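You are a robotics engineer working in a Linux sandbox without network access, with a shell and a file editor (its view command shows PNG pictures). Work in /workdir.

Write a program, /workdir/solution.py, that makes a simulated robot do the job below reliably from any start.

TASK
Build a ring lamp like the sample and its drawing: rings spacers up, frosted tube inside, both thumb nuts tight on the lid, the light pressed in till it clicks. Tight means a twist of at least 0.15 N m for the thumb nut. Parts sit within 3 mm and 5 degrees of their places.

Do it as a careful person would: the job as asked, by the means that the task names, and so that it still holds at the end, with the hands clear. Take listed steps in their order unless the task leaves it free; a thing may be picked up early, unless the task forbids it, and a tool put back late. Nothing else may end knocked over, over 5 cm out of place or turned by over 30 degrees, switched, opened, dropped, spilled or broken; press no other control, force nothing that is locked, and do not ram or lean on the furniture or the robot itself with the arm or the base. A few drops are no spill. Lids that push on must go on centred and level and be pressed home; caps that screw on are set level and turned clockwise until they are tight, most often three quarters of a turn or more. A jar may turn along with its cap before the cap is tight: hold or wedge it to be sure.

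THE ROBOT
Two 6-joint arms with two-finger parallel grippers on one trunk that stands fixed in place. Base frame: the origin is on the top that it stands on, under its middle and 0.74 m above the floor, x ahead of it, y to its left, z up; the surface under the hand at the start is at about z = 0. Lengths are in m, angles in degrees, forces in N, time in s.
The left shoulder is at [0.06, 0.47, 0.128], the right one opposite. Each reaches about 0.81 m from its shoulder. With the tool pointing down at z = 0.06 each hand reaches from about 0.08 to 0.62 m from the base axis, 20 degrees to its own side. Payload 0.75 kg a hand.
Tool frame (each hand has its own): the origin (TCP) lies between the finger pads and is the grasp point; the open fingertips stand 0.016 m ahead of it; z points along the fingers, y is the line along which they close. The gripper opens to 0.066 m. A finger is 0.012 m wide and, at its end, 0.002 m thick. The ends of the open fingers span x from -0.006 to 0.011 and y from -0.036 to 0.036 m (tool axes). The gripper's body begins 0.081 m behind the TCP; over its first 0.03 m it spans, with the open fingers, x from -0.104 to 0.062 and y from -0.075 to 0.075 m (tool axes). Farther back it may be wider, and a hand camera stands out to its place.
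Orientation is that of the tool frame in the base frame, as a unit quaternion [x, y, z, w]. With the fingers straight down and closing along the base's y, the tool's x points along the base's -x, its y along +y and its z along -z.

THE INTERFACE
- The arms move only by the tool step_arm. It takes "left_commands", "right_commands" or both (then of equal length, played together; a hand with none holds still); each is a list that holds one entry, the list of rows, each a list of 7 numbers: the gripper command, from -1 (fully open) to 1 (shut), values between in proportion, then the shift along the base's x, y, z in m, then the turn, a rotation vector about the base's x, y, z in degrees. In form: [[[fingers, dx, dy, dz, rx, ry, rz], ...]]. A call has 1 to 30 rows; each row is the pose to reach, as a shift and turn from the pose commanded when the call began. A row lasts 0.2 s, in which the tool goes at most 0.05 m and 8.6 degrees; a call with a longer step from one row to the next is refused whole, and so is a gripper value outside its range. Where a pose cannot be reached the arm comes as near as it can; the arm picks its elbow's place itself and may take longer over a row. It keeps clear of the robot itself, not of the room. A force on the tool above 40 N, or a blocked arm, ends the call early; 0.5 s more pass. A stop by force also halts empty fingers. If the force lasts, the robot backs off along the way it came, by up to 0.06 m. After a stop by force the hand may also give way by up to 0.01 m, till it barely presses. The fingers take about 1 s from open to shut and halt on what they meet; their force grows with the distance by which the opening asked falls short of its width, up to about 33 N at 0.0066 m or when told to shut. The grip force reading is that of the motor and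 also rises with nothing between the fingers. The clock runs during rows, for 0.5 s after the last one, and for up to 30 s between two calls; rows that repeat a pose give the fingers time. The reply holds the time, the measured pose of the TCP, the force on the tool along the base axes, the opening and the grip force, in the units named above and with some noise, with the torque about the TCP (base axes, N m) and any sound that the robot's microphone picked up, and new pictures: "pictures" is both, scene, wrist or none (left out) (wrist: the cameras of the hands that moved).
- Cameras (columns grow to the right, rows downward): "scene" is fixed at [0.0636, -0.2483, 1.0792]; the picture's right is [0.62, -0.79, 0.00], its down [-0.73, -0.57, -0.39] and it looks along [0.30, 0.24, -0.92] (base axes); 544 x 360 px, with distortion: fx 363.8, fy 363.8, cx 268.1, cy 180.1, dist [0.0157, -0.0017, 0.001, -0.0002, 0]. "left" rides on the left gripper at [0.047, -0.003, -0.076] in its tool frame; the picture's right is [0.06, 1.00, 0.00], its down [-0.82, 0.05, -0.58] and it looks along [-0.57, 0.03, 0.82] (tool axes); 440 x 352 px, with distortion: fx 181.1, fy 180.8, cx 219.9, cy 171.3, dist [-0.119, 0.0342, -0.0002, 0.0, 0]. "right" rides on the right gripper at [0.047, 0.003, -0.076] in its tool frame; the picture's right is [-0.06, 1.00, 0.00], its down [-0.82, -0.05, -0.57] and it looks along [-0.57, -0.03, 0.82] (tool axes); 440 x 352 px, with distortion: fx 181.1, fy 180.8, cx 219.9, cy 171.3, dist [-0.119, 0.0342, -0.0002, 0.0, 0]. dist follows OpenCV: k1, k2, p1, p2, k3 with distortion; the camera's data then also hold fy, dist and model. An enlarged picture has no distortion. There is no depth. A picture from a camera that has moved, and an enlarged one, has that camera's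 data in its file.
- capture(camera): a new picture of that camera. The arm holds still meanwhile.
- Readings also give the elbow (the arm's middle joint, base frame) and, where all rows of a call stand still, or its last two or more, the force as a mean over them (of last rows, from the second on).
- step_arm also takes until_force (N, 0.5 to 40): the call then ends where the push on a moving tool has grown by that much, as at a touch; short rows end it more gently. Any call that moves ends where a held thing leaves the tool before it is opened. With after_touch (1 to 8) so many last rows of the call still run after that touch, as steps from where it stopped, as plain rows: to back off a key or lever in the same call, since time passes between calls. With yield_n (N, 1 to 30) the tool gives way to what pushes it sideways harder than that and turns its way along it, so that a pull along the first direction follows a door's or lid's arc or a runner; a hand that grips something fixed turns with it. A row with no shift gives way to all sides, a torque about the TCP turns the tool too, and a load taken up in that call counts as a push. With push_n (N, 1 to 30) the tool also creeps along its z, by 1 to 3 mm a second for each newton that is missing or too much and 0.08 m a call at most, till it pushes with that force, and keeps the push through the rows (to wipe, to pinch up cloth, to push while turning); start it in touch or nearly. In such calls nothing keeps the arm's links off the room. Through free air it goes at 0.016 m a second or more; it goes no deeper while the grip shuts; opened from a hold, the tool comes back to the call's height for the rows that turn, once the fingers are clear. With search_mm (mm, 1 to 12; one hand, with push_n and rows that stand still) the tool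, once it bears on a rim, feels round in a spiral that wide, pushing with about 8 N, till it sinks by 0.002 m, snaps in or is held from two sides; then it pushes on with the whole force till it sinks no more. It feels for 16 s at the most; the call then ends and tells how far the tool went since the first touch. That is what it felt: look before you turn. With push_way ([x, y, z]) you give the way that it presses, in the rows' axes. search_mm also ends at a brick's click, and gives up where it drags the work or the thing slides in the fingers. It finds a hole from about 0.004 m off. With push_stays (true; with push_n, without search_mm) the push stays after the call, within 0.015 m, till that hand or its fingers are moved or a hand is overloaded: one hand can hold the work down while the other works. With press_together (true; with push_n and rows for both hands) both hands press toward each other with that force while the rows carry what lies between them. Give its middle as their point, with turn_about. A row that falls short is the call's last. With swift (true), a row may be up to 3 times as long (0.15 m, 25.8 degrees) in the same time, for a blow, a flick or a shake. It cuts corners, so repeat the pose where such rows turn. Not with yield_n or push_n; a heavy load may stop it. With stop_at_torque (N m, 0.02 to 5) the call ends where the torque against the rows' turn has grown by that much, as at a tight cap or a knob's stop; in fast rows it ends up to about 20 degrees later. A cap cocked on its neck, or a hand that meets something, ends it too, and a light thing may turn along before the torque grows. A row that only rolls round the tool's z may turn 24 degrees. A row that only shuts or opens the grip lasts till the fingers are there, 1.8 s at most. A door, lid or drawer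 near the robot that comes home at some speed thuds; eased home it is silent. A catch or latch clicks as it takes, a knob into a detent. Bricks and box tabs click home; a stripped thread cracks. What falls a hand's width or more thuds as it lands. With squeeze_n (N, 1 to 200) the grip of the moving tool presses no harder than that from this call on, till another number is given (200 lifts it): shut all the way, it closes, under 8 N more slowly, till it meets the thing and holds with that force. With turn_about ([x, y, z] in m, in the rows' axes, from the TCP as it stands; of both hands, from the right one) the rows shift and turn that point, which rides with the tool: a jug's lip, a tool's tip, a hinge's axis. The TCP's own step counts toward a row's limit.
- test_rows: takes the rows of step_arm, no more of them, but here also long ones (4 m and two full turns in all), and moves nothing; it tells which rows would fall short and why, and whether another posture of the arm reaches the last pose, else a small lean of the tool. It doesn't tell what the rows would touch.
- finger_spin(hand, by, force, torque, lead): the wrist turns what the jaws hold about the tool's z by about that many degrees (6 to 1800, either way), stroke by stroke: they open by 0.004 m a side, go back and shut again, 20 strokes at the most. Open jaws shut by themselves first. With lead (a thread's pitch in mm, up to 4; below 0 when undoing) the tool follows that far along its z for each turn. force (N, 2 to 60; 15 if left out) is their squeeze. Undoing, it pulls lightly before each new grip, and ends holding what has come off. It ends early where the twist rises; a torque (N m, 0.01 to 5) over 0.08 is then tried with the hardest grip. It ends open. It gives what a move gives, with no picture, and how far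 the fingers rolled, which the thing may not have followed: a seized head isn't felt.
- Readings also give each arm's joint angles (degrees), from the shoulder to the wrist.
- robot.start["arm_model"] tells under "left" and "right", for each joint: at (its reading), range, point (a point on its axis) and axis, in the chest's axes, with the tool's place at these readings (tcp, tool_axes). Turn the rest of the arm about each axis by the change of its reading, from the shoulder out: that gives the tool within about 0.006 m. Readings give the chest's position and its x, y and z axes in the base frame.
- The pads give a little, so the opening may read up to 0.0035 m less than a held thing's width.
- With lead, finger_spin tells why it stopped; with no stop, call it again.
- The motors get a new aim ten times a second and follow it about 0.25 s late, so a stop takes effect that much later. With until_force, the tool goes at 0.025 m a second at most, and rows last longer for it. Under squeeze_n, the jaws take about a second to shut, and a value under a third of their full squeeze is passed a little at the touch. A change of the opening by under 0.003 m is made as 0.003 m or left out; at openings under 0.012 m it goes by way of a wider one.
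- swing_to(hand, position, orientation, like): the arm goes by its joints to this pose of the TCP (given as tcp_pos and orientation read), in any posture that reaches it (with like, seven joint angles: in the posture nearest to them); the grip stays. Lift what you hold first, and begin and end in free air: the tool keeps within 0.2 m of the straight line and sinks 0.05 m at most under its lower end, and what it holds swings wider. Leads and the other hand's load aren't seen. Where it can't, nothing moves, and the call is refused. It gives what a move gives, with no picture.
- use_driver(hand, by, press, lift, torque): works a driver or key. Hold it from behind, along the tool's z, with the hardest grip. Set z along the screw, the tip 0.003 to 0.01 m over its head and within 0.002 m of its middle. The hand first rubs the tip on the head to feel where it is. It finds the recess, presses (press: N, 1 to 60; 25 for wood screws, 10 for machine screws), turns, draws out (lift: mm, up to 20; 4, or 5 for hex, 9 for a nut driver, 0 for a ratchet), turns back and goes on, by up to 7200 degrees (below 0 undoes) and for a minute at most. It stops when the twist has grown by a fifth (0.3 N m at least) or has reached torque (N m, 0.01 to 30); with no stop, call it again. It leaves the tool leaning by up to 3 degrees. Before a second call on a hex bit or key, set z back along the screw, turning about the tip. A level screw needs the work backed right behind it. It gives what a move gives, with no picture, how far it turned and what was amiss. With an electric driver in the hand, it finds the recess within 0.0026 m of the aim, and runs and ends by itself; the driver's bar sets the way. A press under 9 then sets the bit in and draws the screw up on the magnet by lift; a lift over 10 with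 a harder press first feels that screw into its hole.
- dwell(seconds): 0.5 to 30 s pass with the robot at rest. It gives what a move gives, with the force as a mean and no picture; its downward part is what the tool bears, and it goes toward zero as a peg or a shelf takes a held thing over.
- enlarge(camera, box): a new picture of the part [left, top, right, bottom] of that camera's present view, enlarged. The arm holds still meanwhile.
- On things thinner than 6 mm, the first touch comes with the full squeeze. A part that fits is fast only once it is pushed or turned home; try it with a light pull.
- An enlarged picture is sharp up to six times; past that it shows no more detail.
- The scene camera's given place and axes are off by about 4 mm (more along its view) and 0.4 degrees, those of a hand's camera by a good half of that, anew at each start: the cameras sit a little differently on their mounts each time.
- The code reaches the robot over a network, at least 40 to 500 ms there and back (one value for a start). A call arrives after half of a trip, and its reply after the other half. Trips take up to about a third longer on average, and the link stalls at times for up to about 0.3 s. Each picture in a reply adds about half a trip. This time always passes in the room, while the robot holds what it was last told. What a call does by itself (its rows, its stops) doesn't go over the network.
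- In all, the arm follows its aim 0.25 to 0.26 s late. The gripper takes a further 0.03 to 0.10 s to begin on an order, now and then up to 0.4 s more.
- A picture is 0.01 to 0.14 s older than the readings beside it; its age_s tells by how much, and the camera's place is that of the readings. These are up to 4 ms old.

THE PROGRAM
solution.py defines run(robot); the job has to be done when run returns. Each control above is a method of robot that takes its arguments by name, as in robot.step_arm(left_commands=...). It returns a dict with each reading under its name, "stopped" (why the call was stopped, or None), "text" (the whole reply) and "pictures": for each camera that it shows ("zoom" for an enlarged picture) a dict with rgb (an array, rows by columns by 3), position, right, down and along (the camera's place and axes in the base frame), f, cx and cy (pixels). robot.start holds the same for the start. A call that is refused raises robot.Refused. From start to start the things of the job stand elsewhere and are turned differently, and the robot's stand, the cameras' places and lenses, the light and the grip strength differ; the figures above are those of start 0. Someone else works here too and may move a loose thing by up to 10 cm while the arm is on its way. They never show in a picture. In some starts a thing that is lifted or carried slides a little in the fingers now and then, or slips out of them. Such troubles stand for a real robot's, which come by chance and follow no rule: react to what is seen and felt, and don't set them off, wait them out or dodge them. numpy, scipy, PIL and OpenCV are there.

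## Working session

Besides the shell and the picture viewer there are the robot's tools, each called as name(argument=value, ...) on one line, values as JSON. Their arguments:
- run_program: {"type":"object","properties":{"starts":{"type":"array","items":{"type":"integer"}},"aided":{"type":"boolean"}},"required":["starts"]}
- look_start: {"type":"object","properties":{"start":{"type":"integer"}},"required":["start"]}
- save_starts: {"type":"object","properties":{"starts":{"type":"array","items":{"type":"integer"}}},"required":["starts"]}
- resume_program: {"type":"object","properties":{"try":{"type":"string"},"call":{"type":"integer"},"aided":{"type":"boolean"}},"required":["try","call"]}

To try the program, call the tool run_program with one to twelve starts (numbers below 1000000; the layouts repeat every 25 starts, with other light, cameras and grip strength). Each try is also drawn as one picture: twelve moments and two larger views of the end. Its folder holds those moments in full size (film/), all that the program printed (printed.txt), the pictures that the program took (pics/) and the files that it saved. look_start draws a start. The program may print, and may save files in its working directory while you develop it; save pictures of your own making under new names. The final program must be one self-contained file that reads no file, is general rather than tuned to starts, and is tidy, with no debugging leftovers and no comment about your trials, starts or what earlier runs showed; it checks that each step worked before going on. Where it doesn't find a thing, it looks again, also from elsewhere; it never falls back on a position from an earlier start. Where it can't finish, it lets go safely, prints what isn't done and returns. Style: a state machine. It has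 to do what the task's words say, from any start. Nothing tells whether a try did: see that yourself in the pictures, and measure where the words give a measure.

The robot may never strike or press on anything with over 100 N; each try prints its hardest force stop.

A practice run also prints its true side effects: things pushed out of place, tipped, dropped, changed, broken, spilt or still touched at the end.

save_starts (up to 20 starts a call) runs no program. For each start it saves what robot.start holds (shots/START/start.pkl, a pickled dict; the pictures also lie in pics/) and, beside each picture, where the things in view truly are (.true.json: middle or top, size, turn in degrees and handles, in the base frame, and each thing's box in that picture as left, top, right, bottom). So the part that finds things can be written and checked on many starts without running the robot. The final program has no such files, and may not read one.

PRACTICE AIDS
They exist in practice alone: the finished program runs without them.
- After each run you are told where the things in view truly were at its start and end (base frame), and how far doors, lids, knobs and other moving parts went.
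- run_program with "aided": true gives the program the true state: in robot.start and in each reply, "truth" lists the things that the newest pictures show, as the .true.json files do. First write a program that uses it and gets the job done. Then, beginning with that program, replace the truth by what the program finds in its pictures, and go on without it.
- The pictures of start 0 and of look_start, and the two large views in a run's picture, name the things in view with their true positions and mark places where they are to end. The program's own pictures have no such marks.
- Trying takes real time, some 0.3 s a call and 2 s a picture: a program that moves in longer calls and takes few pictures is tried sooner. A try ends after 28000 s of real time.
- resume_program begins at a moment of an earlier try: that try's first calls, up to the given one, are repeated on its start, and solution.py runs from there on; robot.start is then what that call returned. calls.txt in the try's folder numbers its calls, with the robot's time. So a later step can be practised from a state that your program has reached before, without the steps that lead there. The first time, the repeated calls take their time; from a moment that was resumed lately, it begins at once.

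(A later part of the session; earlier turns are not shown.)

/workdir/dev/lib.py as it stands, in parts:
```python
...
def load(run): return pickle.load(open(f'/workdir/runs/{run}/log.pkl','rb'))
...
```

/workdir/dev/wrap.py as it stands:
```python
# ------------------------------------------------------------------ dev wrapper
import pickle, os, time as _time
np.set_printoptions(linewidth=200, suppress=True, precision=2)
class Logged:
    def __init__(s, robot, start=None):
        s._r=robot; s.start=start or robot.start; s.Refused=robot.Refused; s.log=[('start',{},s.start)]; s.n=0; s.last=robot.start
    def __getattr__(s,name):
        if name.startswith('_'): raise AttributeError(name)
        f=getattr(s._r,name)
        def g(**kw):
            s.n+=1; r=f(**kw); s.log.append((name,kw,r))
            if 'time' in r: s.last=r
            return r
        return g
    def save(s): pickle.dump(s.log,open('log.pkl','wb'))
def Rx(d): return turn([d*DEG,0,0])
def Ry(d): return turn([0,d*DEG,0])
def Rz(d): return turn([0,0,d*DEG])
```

```bash
cd /workdir; cat dev/lib.py dev/w4.py; grep -l finger_spin dev/*.py; grep -c crack runs/038_start*/calls.txt; sed -n '700,712p' runs/038_start8/calls.txt | cut -c1-260
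```

```text
import glob,sys,pickle,time
exec(''.join(open(f).read() for f in sorted(glob.glob('/workdir/src/p*.py')))+open('/workdir/dev/wrap.py').read()+open('/workdir/dev/x2.py').read())
def load(run): return pickle.load(open(f'/workdir/runs/{run}/log.pkl','rb'))
def reading(r,h): return Pose(r[h+'_tcp_pos'],Rotation.from_quat(r[h+'_orientation']).as_matrix())
def qof(c,r,h): return c.solve(reading(r,h),np.array(r[h+'_joint angles'])[JOINTS]*DEG,c.nominal,False)[0]
def ck(run,n):
    _mod(); j=pickle.load(open(f'/workdir/runs/{run}/ck_{n:04d}.pkl','rb'))[0]
    for a in j.arms: a.snapped=False
    return j
def overlay(name,view,items,k=2):
    im=cv2.resize(np.clip(view.rgb,0,255).astype(np.uint8)[...,::-1],None,fx=k,fy=k,interpolation=cv2.INTER_CUBIC).copy()
    im[cv2.resize(view.clear,None,fx=k,fy=k)<0.5,0]=110
    for o,p in items:
        o=o(p.inverse().place(view.pose.p)) if callable(o) else o
        o=joined(*o.values()) if isinstance(o,dict) else o
        for u in view.project(p.place(o[0])): cv2.circle(im,tuple(np.clip((u+0.5)*k*16-8,-1e6,1e6).astype(int).tolist()),12,(0,0,255),-1,cv2.LINE_AA,4)
    cv2.imwrite(f'/workdir/out/{name}.png',im)
import sys; A=sys.argv[1:]; sys.argv=['x']; __name__='x'; exec(open('/workdir/dev/lib.py').read())
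L=load(A[0]); h=A[3]
for n in range(int(A[1]),int(A[2])):
    name,kw,r=L[n]; T=r.get('truth',[]); b=[t for t in T if 'base' in t['name']]; N=[t for t in T if 'nut' in t['name'] and t['centre'][2]>0.1]
    rows=kw.get(h+'_commands',[[[0]*7]])[0]
    print(n,name[:5],len(rows),'g%.1f'%rows[-1][0],'rz%.0f'%rows[-1][6],kw.get('stop_at_torque',''),'STOP' if r.get('stopped') else '','q6',r[h+'_joint angles'][6],'w',r[h+'_gripper_width'],'M',r[h+'_moment'],'base',[t['yaw'] for t in b],'nuts',[(t['yaw']-b[0]['yaw'])%360 if b else t['yaw'] for t in N],r.get('heard',''))
runs/038_start10/calls.txt:0
runs/038_start12/calls.txt:0
runs/038_start14/calls.txt:0
runs/038_start15/calls.txt:0
runs/038_start16/calls.txt:0
runs/038_start17/calls.txt:0
runs/038_start23/calls.txt:0
runs/038_start8/calls.txt:0
700 1976.2 s step_arm
701 1979.0 s step_arm
702 1980.6 s step_arm
703 1982.2 s step_arm
704 1983.2 s step_arm
705 1984.2 s step_arm
706 1985.2 s step_arm
707 1986.1 s step_arm
708 1987.7 s step_arm
709 1990.5 s step_arm
710 1992.1 s step_arm
711 1993.7 s step_arm
712 1994.7 s step_arm
```

```bash
cd /workdir; python dev/w4.py 038_start8 500 850 left | grep -E "STOP|0\.(24|22|2|18|06) |g1.0" | awk 'NR>0' | cut -c1-150 | sed -n '20,75p'
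```

```text
519 step_ 18 g1.0 rz-127 0.06  q6 -139.7 w 0.0215 M [-0.05, -0.1, 0.12] base [-87.0] nuts [311.0, 47.0] 
520 step_ 4 g-0.2 rz0   q6 -139.9 w 0.0385 M [0.03, 0.07, 0.07] base [-87.0] nuts [311.0, 47.0] 
521 step_ 19 g-0.2 rz151   q6 11.7 w 0.0385 M [0.08, 0.06, -0.08] base [-87.0] nuts [311.0, 47.0] 
522 step_ 18 g-0.2 rz127   q6 139.8 w 0.0385 M [0.07, 0.06, -0.09] base [-87.0] nuts [311.0, 47.0] 
523 step_ 2 g-0.2 rz0   q6 139.8 w 0.0385 M [-0.07, -0.04, -0.03] base [-87.0] nuts [311.0, 47.0] 
524 step_ 2 g-0.2 rz0   q6 140.1 w 0.0385 M [-0.02, -0.06, -0.02] base [-87.0] nuts [311.0, 47.0] 
525 step_ 2 g-0.2 rz-0   q6 140.1 w 0.0385 M [0.07, -0.01, -0.08] base [-87.0] nuts [311.0, 47.0] 
526 step_ 2 g-0.2 rz-0   q6 140.0 w 0.0385 M [0.07, 0.02, 0.11] base [-87.0] nuts [311.0, 47.0] 
527 step_ 5 g1.0 rz0   q6 140.0 w 0.022 M [-0.03, -0.11, 0.02] base [-87.0] nuts [311.0, 49.0] 
528 step_ 20 g1.0 rz-155 0.06  q6 -15.3 w 0.0213 M [0.1, 0.23, 0.09] base [-88.0] nuts [311.0, 263.0] 
529 step_ 18 g1.0 rz-124 0.06  q6 -139.7 w 0.0213 M [0.1, 0.06, 0.12] base [-88.0] nuts [311.0, 138.0] 
530 step_ 4 g-0.2 rz0   q6 -139.7 w 0.0382 M [-0.1, -0.01, 0.06] base [-88.0] nuts [311.0, 138.0] 
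531 step_ 19 g-0.2 rz151   q6 11.8 w 0.0382 M [-0.1, 0.0, -0.12] base [-88.0] nuts [311.0, 138.0] 
532 step_ 18 g-0.2 rz127   q6 139.7 w 0.0382 M [-0.04, -0.12, -0.04] base [-88.0] nuts [311.0, 138.0] 
533 step_ 2 g-0.2 rz0   q6 139.7 w 0.0382 M [0.02, 0.03, 0.0] base [-88.0] nuts [311.0, 138.0] 
534 step_ 5 g1.0 rz-0   q6 139.7 w 0.022 M [0.02, 0.06, -0.02] base [-88.0] nuts [311.0, 139.0] 
535 step_ 19 g1.0 rz-151 0.06  q6 -11.6 w 0.0213 M [-0.21, -0.01, 0.12] base [-90.0] nuts [312.0, 358.0] 
536 step_ 18 g1.0 rz-127 0.06  q6 -139.8 w 0.0213 M [-0.09, 0.05, 0.13] base [-90.0] nuts [312.0, 230.0] 
537 step_ 4 g-0.2 rz0   q6 -139.8 w 0.0382 M [0.01, 0.09, 0.05] base [-90.0] nuts [312.0, 230.0] 
538 step_ 19 g-0.2 rz151   q6 11.6 w 0.0382 M [-0.1, 0.01, -0.07] base [-90.0] nuts [312.0, 230.0] 
539 step_ 18 g-0.2 rz127   q6 139.6 w 0.0382 M [0.04, 0.09, -0.11] base [-90.0] nuts [312.0, 230.0] 
540 step_ 2 g-0.2 rz-0   q6 139.6 w 0.038 M [0.05, 0.12, -0.07] base [-90.0] nuts [312.0, 230.0] 
541 step_ 2 g-0.2 rz0   q6 139.7 w 0.0382 M [-0.11, 0.0, -0.06] base [-90.0] nuts [312.0, 230.0] 
542 step_ 2 g-0.2 rz-0   q6 139.7 w 0.0382 M [-0.06, -0.08, -0.04] base [-90.0] nuts [312.0, 230.0] 
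543 step_ 2 g-0.2 rz0   q6 139.7 w 0.0382 M [0.09, 0.01, -0.03] base [-90.0] nuts [312.0, 230.0] 
544 step_ 5 g1.0 rz-0   q6 139.9 w 0.0215 M [-0.02, 0.23, 0.03] base [-90.0] nuts [312.0, 236.0] 
545 step_ 19 g1.0 rz-151 0.06  q6 -11.6 w 0.0213 M [0.16, 0.25, 0.1] base [-90.0] nuts [312.0, 88.0] 
546 step_ 18 g1.0 rz-127 0.06  q6 -139.5 w 0.0215 M [0.2, 0.14, 0.11] base [-90.0] nuts [312.0, 319.0] 
547 step_ 4 g-0.2 rz0   q6 -139.7 w 0.0385 M [-0.02, -0.08, 0.08] base [-90.0] nuts [312.0, 319.0] 
548 step_ 19 g-0.2 rz151   q6 11.9 w 0.0385 M [0.05, 0.1, -0.09] base [-90.0] nuts [312.0, 319.0] 
549 step_ 18 g-0.2 rz127   q6 139.5 w 0.0385 M [-0.05, -0.07, -0.07] base [-90.0] nuts [312.0, 319.0] 
550 step_ 2 g-0.2 rz-0   q6 139.5 w 0.0385 M [0.11, 0.02, -0.07] base [-90.0] nuts [312.0, 319.0] 
551 step_ 2 g-0.2 rz-0   q6 139.7 w 0.0385 M [-0.03, -0.11, -0.08] base [-90.0] nuts [312.0, 319.0] 
552 step_ 5 g1.0 rz-0   q6 139.7 w 0.0222 M [0.02, 0.02, 0.01] base [-90.0] nuts [312.0, 320.0] 
553 step_ 19 g1.0 rz-151 0.06  q6 -11.7 w 0.0213 M [-0.06, -0.03, 0.14] base [-90.0] nuts [312.0, 178.0] 
554 step_ 18 g1.0 rz-127 0.06  q6 -139.5 w 0.0213 M [-0.13, -0.01, 0.1] base [-90.0] nuts [312.0, 50.0] 
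555 step_ 4 g-0.2 rz0   q6 -139.5 w 0.0382 M [0.07, 0.07, -0.03] base [-90.0] nuts [312.0, 50.0] 
556 step_ 19 g-0.2 rz151   q6 11.6 w 0.0382 M [-0.04, -0.04, -0.06] base [-90.0] nuts [312.0, 50.0] 
557 step_ 18 g-0.2 rz127   q6 139.7 w 0.0382 M [0.05, 0.11, -0.08] base [-90.0] nuts [312.0, 50.0] 
558 step_ 2 g-0.2 rz-0   q6 139.7 w 0.0382 M [-0.07, -0.08, 0.02] base [-90.0] nuts [312.0, 50.0] 
559 step_ 2 g-0.2 rz-0   q6 139.7 w 0.0382 M [-0.03, -0.05, 0.05] base [-90.0] nuts [312.0, 50.0] 
560 step_ 2 g-0.2 rz-0   q6 139.7 w 0.0382 M [-0.06, -0.02, 0.1] base [-90.0] nuts [312.0, 50.0] 
561 step_ 2 g-0.2 rz-0   q6 139.7 w 0.0382 M [0.06, 0.01, 0.06] base [-90.0] nuts [312.0, 50.0] 
562 step_ 5 g1.0 rz0   q6 139.7 w 0.0215 M [-0.15, 0.07, 0.0] base [-90.0] nuts [312.0, 56.0] 
563 step_ 19 g1.0 rz-151 0.06  q6 -11.7 w 0.0213 M [0.07, 0.22, 0.14] base [-91.0] nuts [312.0, 268.0] 
564 step_ 18 g1.0 rz-127 0.06  q6 -139.6 w 0.0213 M [0.28, 0.15, 0.09] base [-91.0] nuts [312.0, 140.0] 
565 step_ 4 g-0.2 rz0   q6 -139.8 w 0.0382 M [-0.1, -0.02, 0.08] base [-91.0] nuts [312.0, 140.0] 
566 step_ 19 g-0.2 rz151   q6 11.6 w 0.0382 M [-0.08, -0.03, -0.09] base [-91.0] nuts [312.0, 140.0] 
567 step_ 18 g-0.2 rz127   q6 139.6 w 0.0382 M [-0.03, -0.01, -0.08] base [-91.0] nuts [312.0, 140.0] 
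568 step_ 2 g-0.2 rz-0   q6 139.6 w 0.0382 M [-0.06, 0.0, -0.12] base [-91.0] nuts [312.0, 140.0] 
569 step_ 2 g-0.2 rz-0   q6 139.6 w 0.0382 M [-0.07, -0.02, -0.06] base [-91.0] nuts [312.0, 140.0] 
570 step_ 2 g-0.2 rz-0   q6 139.6 w 0.0382 M [-0.03, 0.0, -0.1] base [-91.0] nuts [312.0, 140.0] 
571 step_ 5 g1.0 rz-0   q6 139.6 w 0.0213 M [-0.09, -0.03, 0.01] base [-91.0] nuts [312.0, 149.0] 
572 step_ 19 g1.0 rz-151 0.06  q6 -11.8 w 0.0213 M [-0.15, 0.09, 0.14] base [-92.0] nuts [312.0, 0.0] 
573 step_ 18 g1.0 rz-127 0.06  q6 -139.5 w 0.0213 M [-0.12, -0.02, 0.03] base [-92.0] nuts [312.0, 232.0] 
574 step_ 4 g-0.2 rz0   q6 -139.9 w 0.0382 M [-0.06, -0.04, 0.03] base [-92.0] nuts [312.0, 232.0] 
```

```bash
cd /workdir; python dev/w4.py 038_start8 575 800 left | grep -E "g1.0" | awk '{$2="";print}' | sed 's/M \[[^,]*, [^,]*,/M/; s/base//; s/nuts//' | cut -c1-110 | sed -n '1,62p'
```

```text
581  5 g1.0 rz0 q6 139.7 w 0.0215 M 0.0]  [-92.0]  [313.0, 241.0]
582  19 g1.0 rz-151 0.06 q6 -11.5 w 0.0213 M 0.15]  [-96.0]  [312.0, 94.0]
583  18 g1.0 rz-127 0.06 STOP q6 -85.1 w 0.0215 M -0.29]  [-96.0]  [312.0, 20.0]
590  5 g1.0 rz1 q6 20.9 w 0.0227 M -0.1]  [-96.0]  [312.0, 20.0]
591  16 g1.0 rz-40 0.24 q6 -18.6 w 0.0213 M 0.24]  [-96.0]  [312.0, 357.0]
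598  5 g1.0 rz1 q6 21.1 w 0.0217 M -0.07]  [-96.0]  [312.0, 357.0]
599  16 g1.0 rz-40 0.24 STOP q6 -1.9 w 0.0215 M -0.04]  [-96.0]  [313.0, 331.0]
604  5 g1.0 rz1 q6 20.1 w 0.0227 M -0.02]  [-96.0]  [313.0, 331.0]
605  16 g1.0 rz-40 0.22 STOP q6 -0.1 w 0.0215 M -0.2]  [-96.0]  [313.0, 331.0]
612  5 g1.0 rz1 q6 20.7 w 0.0227 M -0.14]  [-96.0]  [313.0, 331.0]
613  16 g1.0 rz-41 0.22 STOP q6 -1.1 w 0.0213 M -0.1]  [-96.0]  [313.0, 331.0]
620  5 g1.0 rz0 q6 20.2 w 0.0227 M -0.12]  [-96.0]  [313.0, 331.0]
621  16 g1.0 rz-40 0.2 STOP q6 -0.8 w 0.0213 M -0.13]  [-96.0]  [313.0, 331.0]
628  5 g1.0 rz-0 q6 20.1 w 0.0227 M -0.16]  [-96.0]  [313.0, 331.0]
629  16 g1.0 rz-40 0.18 STOP q6 0.6 w 0.0213 M -0.16]  [-96.0]  [313.0, 332.0]
636  5 g1.0 rz0 q6 140.5 w 0.0215 M -0.11]  [-96.0]  [313.0, 332.0]
637  20 g1.0 rz-155 0.06 STOP q6 136.2 w 0.0215 M -0.21]  [-96.0]  [313.0, 332.0]
643  5 g1.0 rz0 q6 21.4 w 0.0227 M -0.14]  [-96.0]  [313.0, 332.0]
644  16 g1.0 rz-41 0.24 STOP q6 0.8 w 0.0213 M -0.15]  [-96.0]  [313.0, 332.0]
649  5 g1.0 rz0 q6 20.5 w 0.0227 M -0.19]  [-96.0]  [313.0, 332.0]
650  16 g1.0 rz-40 0.24 STOP q6 0.6 w 0.0213 M -0.15]  [-96.0]  [313.0, 332.0]
657  5 g1.0 rz0 q6 20.4 w 0.0227 M -0.15]  [-96.0]  [313.0, 332.0]
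658  16 g1.0 rz-40 0.22 STOP q6 0.6 w 0.0213 M -0.12]  [-96.0]  [313.0, 332.0]
665  5 g1.0 rz0 q6 20.0 w 0.0227 M -0.1]  [-96.0]  [313.0, 332.0]
666  16 g1.0 rz-40 0.22 STOP q6 -1.2 w 0.0213 M -0.16]  [-96.0]  [313.0, 332.0]
672  5 g1.0 rz1 q6 20.5 w 0.0227 M -0.14]  [-96.0]  [313.0, 332.0]
673  16 g1.0 rz-40 0.2 STOP q6 0.1 w 0.0213 M -0.16]  [-96.0]  [313.0, 332.0]
677  5 g1.0 rz0 q6 20.3 w 0.0227 M -0.11]  [-96.0]  [313.0, 332.0]
678  16 g1.0 rz-40 0.18 STOP q6 0.7 w 0.0213 M -0.18]  [-96.0]  [313.0, 332.0]
685  5 g1.0 rz1 q6 140.7 w 0.0215 M -0.16]  [-96.0]  [313.0, 332.0]
686  20 g1.0 rz-155 0.06 STOP q6 137.4 w 0.0215 M -0.23]  [-96.0]  [313.0, 332.0]
692  5 g1.0 rz0 q6 20.9 w 0.0227 M -0.23]  [-96.0]  [313.0, 333.0]
693  16 g1.0 rz-40 0.24 STOP q6 0.6 w 0.0215 M -0.08]  [-96.0]  [313.0, 333.0]
700  5 g1.0 rz0 q6 20.3 w 0.0227 M -0.03]  [-96.0]  [313.0, 333.0]
701  16 g1.0 rz-40 0.24 STOP q6 0.5 w 0.0213 M -0.14]  [-96.0]  [313.0, 333.0]
708  5 g1.0 rz1 q6 20.5 w 0.0227 M -0.1]  [-96.0]  [313.0, 333.0]
709  16 g1.0 rz-40 0.22 STOP q6 1.2 w 0.0215 M -0.16]  [-96.0]  [313.0, 333.0]
716  5 g1.0 rz1 q6 20.3 w 0.0227 M -0.13]  [-96.0]  [313.0, 333.0]
717  16 g1.0 rz-40 0.22 STOP q6 0.6 w 0.0213 M -0.08]  [-96.0]  [313.0, 332.0]
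724  5 g1.0 rz1 q6 20.4 w 0.0227 M -0.08]  [-96.0]  [314.0, 333.0]
725  16 g1.0 rz-40 0.2 STOP q6 -6.2 w 0.0213 M -0.18]  [-96.0]  [314.0, 325.0]
730  5 g1.0 rz-0 q6 19.8 w 0.0227 M -0.03]  [-96.0]  [314.0, 325.0]
731  16 g1.0 rz-40 0.18 STOP q6 -5.5 w 0.0213 M -0.22]  [-96.0]  [314.0, 325.0]
738  5 g1.0 rz1 q6 140.5 w 0.0222 M -0.18]  [-96.0]  [314.0, 326.0]
739  20 g1.0 rz-155 0.06 STOP q6 130.3 w 0.0215 M -0.24]  [-96.0]  [314.0, 326.0]
745  5 g1.0 rz1 q6 21.3 w 0.0227 M -0.08]  [-96.0]  [314.0, 326.0]
746  16 g1.0 rz-41 0.24 q6 -18.9 w 0.0227 M 0.2]  [-96.0]  [314.0, 286.0]
752  5 g1.0 rz1 q6 21.2 w 0.0227 M -0.2]  [-96.0]  [315.0, 287.0]
753  16 g1.0 rz-41 0.24 STOP q6 0.4 w 0.0215 M -0.12]  [-96.0]  [315.0, 287.0]
759  5 g1.0 rz0 q6 20.1 w 0.0227 M -0.13]  [-96.0]  [315.0, 287.0]
760  16 g1.0 rz-40 0.22 STOP q6 0.3 w 0.0215 M -0.11]  [-96.0]  [315.0, 287.0]
767  5 g1.0 rz1 q6 20.4 w 0.0227 M -0.17]  [-96.0]  [315.0, 288.0]
768  16 g1.0 rz-40 0.22 STOP q6 0.6 w 0.0213 M -0.14]  [-96.0]  [315.0, 288.0]
775  5 g1.0 rz0 q6 20.2 w 0.0227 M -0.19]  [-96.0]  [315.0, 288.0]
776  16 g1.0 rz-40 0.2 STOP q6 1.5 w 0.0213 M -0.12]  [-96.0]  [315.0, 288.0]
782  5 g1.0 rz1 q6 20.5 w 0.0227 M -0.14]  [-96.0]  [315.0, 288.0]
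783  16 g1.0 rz-40 0.18 STOP q6 1.9 w 0.0215 M -0.17]  [-96.0]  [315.0, 288.0]
790  5 g1.0 rz1 q6 140.5 w 0.0215 M -0.2]  [-96.0]  [315.0, 288.0]
791  20 g1.0 rz-155 0.06 STOP q6 137.9 w 0.0215 M -0.21]  [-96.0]  [315.0, 288.0]
798  5 g1.0 rz1 q6 20.9 w 0.0227 M -0.2]  [-96.0]  [315.0, 289.0]
799  16 g1.0 rz-40 0.24 STOP q6 1.8 w 0.0215 M -0.12]  [-96.0]  [315.0, 289.0]
```

```bash
cd /workdir; python dev/w4.py 038_start17 360 410 left | grep -E "g1.0" | awk '{$2="";print}' | sed 's/M \[[^,]*, [^,]*,/M/; s/base//; s/nuts//' | cut -c1-110 | tail -12; python - <<'E'
import pickle
L=pickle.load(open('/workdir/runs/038_start17/log.pkl','rb'))
for n in range(360,410):
    if L[n][2].get('stopped'): print(n,L[n][2]['text'][:900]); break
E
```

```text
376  19 g1.0 rz-151 0.06 q6 -11.8 w 0.0214 M 0.11]  [-89.0]  [134.0]
377  18 g1.0 rz-127 0.06 q6 -139.7 w 0.0212 M 0.06]  [-89.0]  [6.0]
385  5 g1.0 rz-0 q6 139.3 w 0.0217 M 0.03]  [-89.0]  [9.0]
386  19 g1.0 rz-151 0.06 q6 -11.9 w 0.0214 M 0.1]  [-89.0]  [222.0]
387  18 g1.0 rz-127 0.06 q6 -139.8 w 0.0212 M 0.09]  [-89.0]  [95.0]
391  5 g1.0 rz-1 q6 139.5 w 0.0216 M 0.05]  [-89.0]  [99.0]
392  19 g1.0 rz-151 0.06 q6 -11.6 w 0.0214 M 0.06]  [-89.0]  [312.0]
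393  18 g1.0 rz-127 0.06 q6 -139.7 w 0.0212 M 0.08]  [-89.0]  [185.0]
398  5 g1.0 rz-0 q6 139.8 w 0.0223 M 0.0]  [-89.0]  [186.0]
399  19 g1.0 rz-152 0.06 STOP q6 24.6 w 0.0214 M -0.13]  [-84.0]  [75.0]
406  5 g1.0 rz1 q6 21.9 w 0.0214 M -0.07]  [-84.0]  [76.0]
407  16 g1.0 rz-41 0.24 STOP q6 -15.0 w 0.0214 M -0.12]  [-84.0]  [38.0]
399 time: 1235.1
left_tcp_pos: [0.3346, 0.0619, 0.1672]
left_orientation: [0.265, 0.964, -0.027, 0.013]
left_wrist_force: [1.5, -2.1, 2.2]
left_moment: [-0.07, -0.06, -0.13]
left_gripper_width: 0.0214
left_grip_force: 32.8
left_joint angles: [55.5, 25.2, 0.0, 66.3, 1.5, 85.5, 24.6]
left_elbow: [0.1631, 0.3198, 0.374]
right_tcp_pos: [0.2704, -0.4007, 0.2506]
right_orientation: [-0.01, 1.0, 0.007, -0.001]
right_wrist_force: [-0.2, -0.1, -0.5]
right_moment: [-0.02, -0.02, -0.02]
right_gripper_width: 0.066
right_grip_force: 0.0
right_joint angles: [17.4, -25.9, 0.0, 110.9, 0.8, 95.0, 16.4]
right_elbow: [-0.0138, -0.493, 0.4241]
left joints allow a turn about the tool's z of: [200.0, -150.0]
chest position: [0.0001, 0.0, 0.1279]
chest axes: [[1.0, 0.0, 0.0], [0.0, 1.0, 0.0], [0.0, 0.0, 1.0]]
stopped in row 15 (left hand): the torque grew by the amount asked; the commanded pose is now the measured
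```

```bash
cd /workdir; cp solution.py out/solution_038.py; cat > dev/u11.py <<'E'
import numpy as np
def run(robot):
    h='left'; f=open('curve.txt','w')
    def go(d,g=1,rows=2,**kw):
        r=robot.step_arm(left_commands=[[[g,0,0,0,0,0,d*(i+1)/rows] for i in range(rows)]+[[g,0,0,0,0,0,d]]],**kw)
        T=r.get('truth',[]); b=[t for t in T if 'base' in t['name']]; N=[t for t in T if 'nut' in t['name'] and t['centre'][2]>0.1]
        go.c+=d
        print(go.c,r[h+'_joint angles'][6],r[h+'_gripper_width'],r[h+'_moment'][2],[t['yaw'] for t in b],[(t['yaw']-b[0]['yaw'])%360 if b else t['yaw'] for t in N],r['stopped'] or '',r.get('heard',''),r[h+'_wrist_force'],file=f,flush=True)
        return r
    go.c=0
    for i in range(10): go(-8)
    for i in range(45):
        r=go(-4)
        if r[h+'_moment'][2]>0.75: break
    for i in range(30): go(4)
E
cp dev/u11.py solution.py
```

```text
(no output)
```

resume_program(try="038_start17", call=398, aided=true)

```text
start 17: the program ran to its end; ended at 1327 s after 85 calls; force stops 0; side effects: none; picture: runs/039_start17/film.png
truly, at the start (base frame, m): lamp base middle [0.329, 0.021, 0.078], turned -93.0 degrees; frosted tube middle [0.445, -0.438, 0.055], turned -117.0 degrees; lamp lid middle [0.364, 0.469, 0.005], turned 6.0 degrees; small lamp ring middle [0.263, -0.135, 0.007], turned -91.0 degrees; medium lamp ring middle [0.199, 0.337, 0.007], turned -110.0 degrees; large lamp ring middle [0.47, -0.139, 0.007], turned -68.0 degrees; widest lamp ring middle [0.45, 0.21, 0.007], turned -2.0 degrees; widest lamp ring middle [0.242, -0.312, 0.007], turned -113.0 degrees; large lamp ring middle [0.445, 0.392, 0.007], turned -37.0 degrees; medium lamp ring middle [0.494, -0.308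, 0.007], turned -54.0 degrees; small lamp ring middle [0.299, 0.167, 0.007], turned -167.0 degrees; thumb nut middle [0.229, 0.03, 0.008], turned -87.0 degrees; thumb nut middle [0.192, -0.026, 0.008], turned -76.0 degrees; lamp light middle [0.352, -0.078, 0.018], turned -61.0 degrees
truly, at the end (base frame, m): lamp base middle [0.35, 0.047, 0.078], turned -112.0 degrees; lamp lid middle [0.349, 0.046, 0.142], turned 69.0 degrees; small lamp ring middle [0.349, 0.046, 0.131], turned -112.0 degrees; medium lamp ring middle [0.35, 0.047, 0.047], turned 69.0 degrees; large lamp ring middle [0.349, 0.047, 0.103], turned 68.0 degrees; widest lamp ring middle [0.35, 0.046, 0.089], turned -112.0 degrees; widest lamp ring middle [0.35, 0.046, 0.075], turned -112.0 degrees; large lamp ring middle [0.35, 0.046, 0.061], turned 68.0 degrees; medium lamp ring middle [0.35, 0.047, 0.117], turned -111.0 degrees; small lamp ring middle [0.35, 0.047, 0.033], turned 68.0 degrees; thumb nut middle [0.229, 0.03, 0.008], turned -87.0 degrees; lamp light middle [0.163, -0.2, 0.018], turned 44.0 degrees; large engraved plate middle [0.195, -0.78, 0.064], turned -90.0 degrees; large drilled plate middle [0.327, -0.78, 0.057], turned -90.0 degrees
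```

```bash
cd /workdir; cp out/solution_038.py solution.py; cut -c1-110 runs/039_start17/curve.txt
```

```text
-8 131.6 0.0222 0.08 [-89.0] [180.0]   [-2.6, 3.9, 0.2]
-16 123.6 0.0214 0.13 [-89.0] [179.0]   [-3.6, 4.5, -0.7]
-24 115.6 0.0214 0.11 [-89.0] [172.0]   [-4.6, 5.1, -1.1]
-32 107.5 0.0214 0.13 [-89.0] [164.0]   [-3.5, 5.5, -1.8]
-40 99.7 0.0214 0.09 [-89.0] [157.0]   [-3.2, 5.9, -2.3]
-48 91.3 0.0214 0.12 [-88.0] [148.0]   [-2.8, 5.0, -1.9]
-56 83.3 0.0214 0.13 [-87.0] [139.0]   [-4.3, 6.1, -2.8]
-64 75.4 0.0214 0.15 [-87.0] [131.0]   [-1.8, 4.3, -2.3]
-72 67.3 0.0214 0.14 [-87.0] [123.0]   [-2.4, 2.3, -1.0]
-80 59.5 0.0214 0.12 [-86.0] [114.0]   [-2.8, 6.2, -2.5]
-84 55.3 0.0214 0.09 [-85.0] [108.0]   [-3.9, 7.0, -2.6]
-88 51.9 0.0214 0.12 [-85.0] [105.0]   [-3.1, 5.4, -1.3]
-92 47.6 0.0214 0.11 [-85.0] [101.0]   [-0.2, 1.6, -1.2]
-96 43.7 0.0214 0.13 [-85.0] [97.0]   [-2.6, 3.5, -1.1]
-100 39.7 0.0214 0.23 [-84.0] [92.0]   [-3.2, 4.4, -1.9]
-104 35.9 0.0214 0.14 [-84.0] [88.0]   [-3.9, 5.5, -3.8]
-108 31.9 0.0214 0.15 [-84.0] [84.0]   [-3.4, 4.5, -1.9]
-112 27.8 0.0214 0.14 [-83.0] [79.0]   [-2.7, 4.9, -2.8]
-116 24.0 0.0214 0.19 [-83.0] [75.0]   [-4.2, 5.4, -3.1]
-120 20.2 0.0214 0.15 [-83.0] [71.0]   [-4.8, 6.2, -4.5]
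-124 16.3 0.0214 0.16 [-83.0] [67.0]   [-2.2, 3.3, -1.7]
-128 12.4 0.0214 0.13 [-85.0] [65.0]   [-3.7, 4.8, -4.2]
-132 8.4 0.0212 0.17 [-86.0] [62.0]   [-5.1, 5.7, -3.8]
-136 4.7 0.0214 0.16 [-87.0] [59.0]   [2.1, -5.0, -0.3]
-140 0.6 0.0214 0.2 [-87.0] [55.0]   [-1.2, -2.4, 0.5]
-144 -3.2 0.0214 0.22 [-87.0] [52.0]   [2.1, -5.3, 0.7]
-148 -7.0 0.0214 0.2 [-88.0] [49.0]   [-2.6, 2.0, -0.5]
-152 -10.8 0.0214 0.24 [-88.0] [45.0]   [-1.4, -1.5, 0.9]
-156 -15.1 0.0214 0.28 [-88.0] [41.0]   [-3.3, 0.6, -0.6]
-160 -18.8 0.0214 0.24 [-89.0] [39.0]   [-0.6, -0.2, -0.1]
-164 -22.6 0.0214 0.28 [-90.0] [36.0]   [-5.2, 5.8, -1.7]
-168 -26.6 0.0214 0.25 [-92.0] [34.0]   [-1.6, 0.8, 0.1]
-172 -30.3 0.0215 0.34 [-93.0] [32.0]   [0.1, -1.0, 0.0]
-176 -34.1 0.0215 0.27 [-95.0] [30.0]   [1.3, -3.8, 1.7]
-180 -38.3 0.0215 0.33 [-96.0] [27.0]   [-1.5, 2.8, 0.4]
-184 -42.0 0.0216 0.31 [-98.0] [26.0]   [1.1, -1.0, 0.2]
-188 -46.0 0.0216 0.33 [-98.0] [22.0]   [3.6, -4.9, 1.0]
-192 -49.7 0.0216 0.42 [-98.0] [18.0]   [1.8, -2.7, -0.5]
-196 -53.8 0.0217 0.36 [-99.0] [16.0]   [4.3, -5.1, 0.0]
-200 -57.5 0.022 0.38 [-100.0] [14.0]   [3.1, -4.2, 0.5]
-204 -61.6 0.0222 0.4 [-100.0] [12.0]   [6.1, -8.5, 3.1]
-208 -65.8 0.0226 0.33 [-100.0] [10.0]   [2.8, -3.8, 0.2]
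-212 -69.3 0.0227 0.41 [-100.0] [9.0]   [6.1, -8.9, 3.3]
-216 -73.5 0.0229 0.41 [-101.0] [9.0]   [3.5, -6.4, 3.5]
-220 -77.4 0.0232 0.3 [-101.0] [8.0]   [4.8, -7.0, 3.7]
-224 -81.4 0.0232 0.3 [-102.0] [7.0]   [3.3, -4.2, 0.7]
-228 -85.5 0.023 0.24 [-102.0] [6.0]   [4.8, -6.8, 4.3]
-232 -89.6 0.0218 0.1 [-102.0] [6.0]   [2.9, -3.6, 1.2]
-236 -93.6 0.0215 0.13 [-103.0] [6.0]   [2.4, -0.9, 0.9]
-240 -97.4 0.0214 0.18 [-105.0] [7.0]   [3.4, -2.3, 2.6]
-244 -101.3 0.0212 0.23 [-106.0] [6.0]   [2.0, -1.0, -0.7]
-248 -105.4 0.0211 0.24 [-108.0] [6.0]   [5.1, -5.6, 3.3]
-252 -108.8 0.0211 0.26 [-109.0] [7.0]   [5.5, -4.9, 2.9]
-256 -113.5 0.0054 0.08 [-112.0] [6.0]   [4.9, -8.1, 1.1]
-260 -113.8 0.0 0.0 [-112.0] [6.0] stopped in row 1 (left hand): the held thing left the tool; the commanded p
-256 -110.3 0.0 -0.09 [-112.0] [6.0]   [-0.3, 1.4, -0.5]
-252 -105.9 0.0 -0.1 [-112.0] [6.0]   [-3.0, 4.4, -0.9]
-248 -102.3 0.0 -0.04 [-112.0] [6.0]   [-2.2, 5.2, -0.7]
-244 -98.4 0.0 -0.07 [-112.0] [6.0]   [-2.5, 3.8, -0.8]
-240 -94.4 0.0 -0.04 [-112.0] [6.0]   [-3.1, 6.8, -1.4]
-236 -90.3 0.0 -0.08 [-112.0] [6.0]   [-5.2, 8.4, -3.2]
-232 -86.4 0.0 -0.07 [-112.0] [6.0]   [-3.4, 6.7, -1.8]
-228 -82.3 0.0 -0.06 [-112.0] [6.0]   [-3.4, 4.1, -0.9]
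-224 -78.6 0.0 -0.05 [-112.0] [6.0]   [-1.3, 1.9, 0.5]
-220 -74.7 0.0 -0.05 [-112.0] [6.0]   [-3.6, 6.4, -2.1]
-216 -70.7 0.0 -0.03 [-112.0] [6.0]   [-5.2, 7.9, -2.6]
-212 -66.6 0.0 -0.04 [-112.0] [6.0]   [-1.5, 2.3, 0.1]
-208 -62.9 0.0 -0.05 [-112.0] [6.0]   [-3.4, 4.5, -1.6]
-204 -58.8 0.0 -0.03 [-112.0] [6.0]   [-1.6, 2.7, 0.4]
-200 -55.0 0.0 -0.04 [-112.0] [6.0]   [-1.2, -1.1, 0.8]
-196 -51.2 0.0 -0.07 [-112.0] [6.0]   [-5.6, 7.8, -2.7]
-192 -47.3 0.0 -0.07 [-112.0] [6.0]   [-4.6, 9.1, -1.7]
-188 -43.2 0.0 -0.04 [-112.0] [6.0]   [-2.5, 2.5, -0.2]
-184 -39.4 0.0 -0.06 [-112.0] [6.0]   [-5.3, 8.0, -3.1]
-180 -35.5 0.0 -0.07 [-112.0] [6.0]   [-1.5, 2.9, 0.0]
-176 -31.5 0.0 -0.05 [-112.0] [6.0]   [-2.5, 4.7, -1.0]
-172 -27.7 0.0 -0.06 [-112.0] [6.0]   [-2.2, 2.9, 0.4]
-168 -23.6 0.0 -0.07 [-112.0] [6.0]   [-2.2, 3.3, -1.0]
-164 -19.6 0.0 -0.07 [-112.0] [6.0]   [2.4, -2.6, 1.8]
-160 -16.1 0.0 -0.04 [-112.0] [6.0]   [-5.9, 8.7, -2.6]
-156 -12.2 0.0 -0.08 [-112.0] [6.0]   [-5.9, 7.5, -1.9]
-152 -8.2 0.0 -0.08 [-112.0] [6.0]   [-2.6, 1.7, -0.8]
-148 -4.4 0.0 -0.06 [-112.0] [6.0]   [5.2, -7.2, 2.3]
-144 -0.2 0.0 -0.07 [-112.0] [5.0]   [-2.5, 3.3, -2.2]
-140 3.6 0.0 -0.07 [-112.0] [5.0]   [2.5, -3.7, -0.5]
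```

```bash
cd /workdir; cat > dev/w9.py <<'E'
import sys,pickle,numpy as np,re
for run in sys.argv[1:]:
    L=pickle.load(open(f'/workdir/runs/{run}/log.pkl','rb'))
    for h in ('left','right'):
        back=[];fw=[];g=[];lagb=[];lagf=[]
        for n,(name,kw,r) in enumerate(L):
            rows=kw.get(h+'_commands')
            if not rows or r.get('stopped'): continue
            rows=rows[0]; rz=rows[-1][6]
            if abs(rz)>100 and np.abs(np.array(rows)[:,1:4]).max()<0.012:
                (fw if rows[-1][0]>0.9 else back).append(r[h+'_moment'][2]*-np.sign(rz))
                if rows[-1][0]>0.9: g.append(r[h+'_grip_force'])
        if len(fw)>4: print(run,h,'back %.3f+-%.3f  fw %.3f+-%.3f n=%d grip %.1f'%(np.median(back),np.std(back),np.median(fw),np.std(fw),len(fw),np.median(g)))
r=[x for x in L if x[0]=='step_arm' and len(x[1].get('left_commands',[[0]])[0])==5][0][2]
print([k for k in r]); print([l for l in r['text'].split('\n') if 'mean' in l])
E
python dev/w9.py 038_start{8,10,12,14,15,16,17,23} 037_start{3,4,6,7,10,13}
```

```text
038_start8 left back 0.090+-0.024  fw 0.120+-0.030 n=30 grip 32.0
038_start10 left back 0.070+-0.017  fw 0.110+-0.025 n=30 grip 33.1
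038_start12 left back 0.080+-0.020  fw 0.110+-0.018 n=16 grip 29.0
038_start12 right back 0.080+-0.022  fw 0.110+-0.023 n=16 grip 29.1
038_start14 left back 0.080+-0.031  fw 0.110+-0.025 n=16 grip 31.0
038_start14 right back 0.080+-0.020  fw 0.100+-0.022 n=16 grip 30.9
038_start15 left back 0.090+-0.020  fw 0.100+-0.025 n=15 grip 33.0
038_start15 right back 0.070+-0.025  fw 0.110+-0.023 n=15 grip 33.0
038_start16 left back 0.080+-0.019  fw 0.120+-0.027 n=15 grip 31.1
038_start16 right back 0.090+-0.021  fw 0.115+-0.019 n=14 grip 30.9
038_start17 left back 0.060+-0.022  fw 0.090+-0.019 n=18 grip 33.0
038_start17 right back 0.070+-0.018  fw 0.100+-0.035 n=15 grip 32.9
038_start23 left back 0.070+-0.026  fw 0.100+-0.018 n=16 grip 33.1
038_start23 right back 0.060+-0.015  fw 0.085+-0.025 n=16 grip 33.0
037_start3 left back 0.080+-0.019  fw 0.120+-0.018 n=15 grip 26.1
037_start3 right back 0.060+-0.056  fw 0.090+-0.023 n=12 grip 26.1
037_start4 left back 0.080+-0.015  fw 0.100+-0.019 n=15 grip 29.1
037_start4 right back 0.090+-0.020  fw 0.110+-0.019 n=15 grip 29.0
037_start6 left back 0.080+-0.024  fw 0.110+-0.028 n=15 grip 29.0
037_start6 right back 0.070+-0.028  fw 0.100+-0.015 n=14 grip 29.1
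037_start7 left back 0.080+-0.022  fw 0.110+-0.018 n=15 grip 33.1
037_start7 right back 0.060+-0.025  fw 0.090+-0.025 n=14 grip 33.1
037_start10 left back 0.070+-0.020  fw 0.090+-0.019 n=17 grip 33.1
037_start13 left back 0.080+-0.017  fw 0.105+-0.016 n=14 grip 24.1
037_start13 right back 0.085+-0.018  fw 0.100+-0.021 n=15 grip 24.1
['stopped', 'text', 'time', 'left_tcp_pos', 'left_orientation', 'left_wrist_force', 'left_moment', 'left_gripper_width', 'left_grip_force', 'left_joint angles', 'left_elbow', 'right_tcp_pos', 'right_orientation', 'right_wrist_force', 'right_moment', 'right_gripper_width', 'right_grip_force', 'right_joint angles', 'right_elbow', "left joints allow a turn about the tool's z of", 'chest position', 'chest axes', 'truth', 'pictures']
[]
```

```bash
cd /workdir; grep -h "lean" runs/038_start*/notes.txt | sort | uniq -c; echo; awk '/^\[231\]/,/^\[273\]/' runs/038_start12/notes.txt | cut -c1-150 | head -40
```

```text
      7     lean 0.0 left
      7     lean 0.0 right
      1     lean 1.9999999999999472 right
      1     lean 4.000000000000042 left
      1     lean 4.000000000000042 right
      1     lean 6.000000000000026 left
      1     lean 7.000000000000024 left
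      2     lean 8.537736462515939e-07 left
      1     lean 8.537736462515939e-07 right

[231] t=795 step 8 bring
    foot 0.79
    in hand [ 0.14  0.03 -0.27 -0.04  0.08 -0.  ] 0.93 62
    lamp [-0.53  0.1  -0.   -0.   -0.   -0.  ] 0.73 139
[234] t=807 step 8 sink
    stroke 9.0 0 [ 3.6   0.31  3.34 -0.78  0.38 -0.32] [0. 0. 0. 0. 0. 0.] [7.3 8.6 3. ]
    stroke 9.0 14 [-0.18  0.55  8.71  0.08 -0.08  0.12] [-3.24 -0.27  5.09  0.7  -0.35  0.28] [7.5 8.5 3.4]
    stroke -8.0 0 [-1.51  0.82  1.26  1.01 -0.24  0.16] [-3.14 -0.6   5.27  0.65 -0.3   0.21] [5.1 6.8 6.7]
    stroke -8.0 0 [-1.77  0.75  1.17  1.26 -0.33  0.09] [-3.14 -0.6   2.27  0.65 -0.3   0.21] [4.4 5.8 6.9]
    stroke -8.0 20 [-0.55  0.3   0.78  0.84 -0.46 -0.24] [-2.07 -1.05  2.27 -0.1  -0.1   0.15] [4.2 6.2 6.8]
    foot 0.29
    in hand [ 0.04  0.06  0.05 -0.    0.   -0.  ] 0.94 63
    stroke -8.0 0 [-1.07 -0.96  1.02 -0.12 -0.2   0.2 ] [-1.74 -1.24  2.27 -0.61  0.17  0.3 ] [3.1 4.3 5.4]
    stroke -8.0 0 [-0.47  0.79  0.49  0.4  -0.23  0.08] [-1.74 -1.24 -0.73 -0.61  0.17  0.3 ] [5.5 6.3 8. ]
    stroke -8.0 20 [-0.2  -1.25  0.25  0.17 -0.2  -0.07] [-1.46 -1.71 -0.73 -0.85  0.31  0.25] [4.6 5.9 8.6]
    stroke -8.0 20 [ 0.09 -0.31  0.32  0.07 -0.17 -0.23] [-1.34 -0.96 -0.73 -0.95  0.43  0.29] [5.5 6.2 8. ]
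    foot 0.58
    in hand [ 0.02  0.13  0.02 -1.86  0.74 -0.01] 0.94 63
    stroke -8.0 0 [-2.14  2.34  0.32  0.06 -0.21  0.4 ] [-1.39 -0.78 -0.73 -1.    0.54  0.43] [4.7 6.6 7.8]
    stroke -8.0 20 [-0.47  0.57  0.67  0.19  0.52  0.09] [-0.11 -2.18 -0.73 -1.03  0.66  0.19] [4.9 6.3 8.1]
    stroke -8.0 20 [ 0.17 -0.11  0.25 -0.24 -0.1   0.08] [ 0.17 -2.53 -0.73 -1.15  0.35  0.13] [3.6 7.5 8.1]
    foot 0.48
    in hand [ 0.13  0.39  0.24 -0.   -0.    0.  ] 0.93 63
    stroke -8.0 0 [-0.48 -1.18  0.55 -0.22 -0.34 -0.03] [ 0.07 -2.46 -0.73 -1.    0.41  0.08] [3.2 5.2 6.2]
    stroke -8.0 20 [ 2.17 -0.24  0.53  0.03 -0.08 -0.24] [ 0.36 -1.76 -0.73 -0.87  0.61  0.1 ] [4.  5.9 7.8]
    stroke -8.0 20 [ 0.21 -0.7   0.39  0.15 -0.04 -0.03] [-0.95 -1.61 -0.73 -0.89  0.66  0.25] [4.1 6.3 8.6]
    foot 0.54
    in hand [ 0.03  0.12  0.15 -0.   -0.    0.  ] 0.97 65
    stroke -8.0 0 [ 0.89 -2.01  1.23 -0.31  0.03 -0.28] [-1.07 -1.19 -0.73 -0.97  0.68  0.26] [1.4 2.9 5.3]
    stroke -8.0 0 [ 1.19 -1.13  0.72  0.26 -0.33 -0.05] [-1.07 -1.19 -3.73 -0.97  0.68  0.26] [3.6 4.7 8.2]
    stroke -8.0 20 [ 0.02  0.93  0.25  0.1   0.2  -0.13] [-1.79 -0.51 -3.73 -1.13  0.88  0.29] [4.3 6.5 8.8]
    stroke -8.0 20 [-1.16  1.18 -0.01  0.08  0.04  0.52] [-1.8  -1.07 -3.73 -1.19  0.76  0.37] [3.9 6.3 9.6]
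    foot 0.58
    in hand [ 0.05  0.29  0.08 -1.65 -0.01  0.02] 0.96 64
    stroke -8.0 0 [ 0.81  0.5  -0.18  0.1   0.05 -0.13] [-1.1  -1.78 -3.73 -1.24  0.74  0.06] [4.9 6.6 8.8]
    stroke -8.0 20 [-1.63  0.91  0.64  0.04  0.33 -0.12] [-1.59 -2.08 -3.73 -1.3   0.7   0.14] [3.2 5.2 8.5]
    stroke -8.0 20 [-1.49  0.8  -0.28  0.09 -0.22  0.28] [-0.61 -2.63 -3.73 -1.32  0.5   0.21] [3.4 5.9 8. ]
    foot 0.6
    in hand [ 0.11  0.51  0.08 -1.81  0.88 -0.01] 0.88 59
    stroke -8.0 0 [ 1.2  -1.52  0.28 -0.08 -0.18  0.08] [ 0.28 -3.11 -3.73 -1.37  0.64  0.04] [4.3 6.4 8.5]
```

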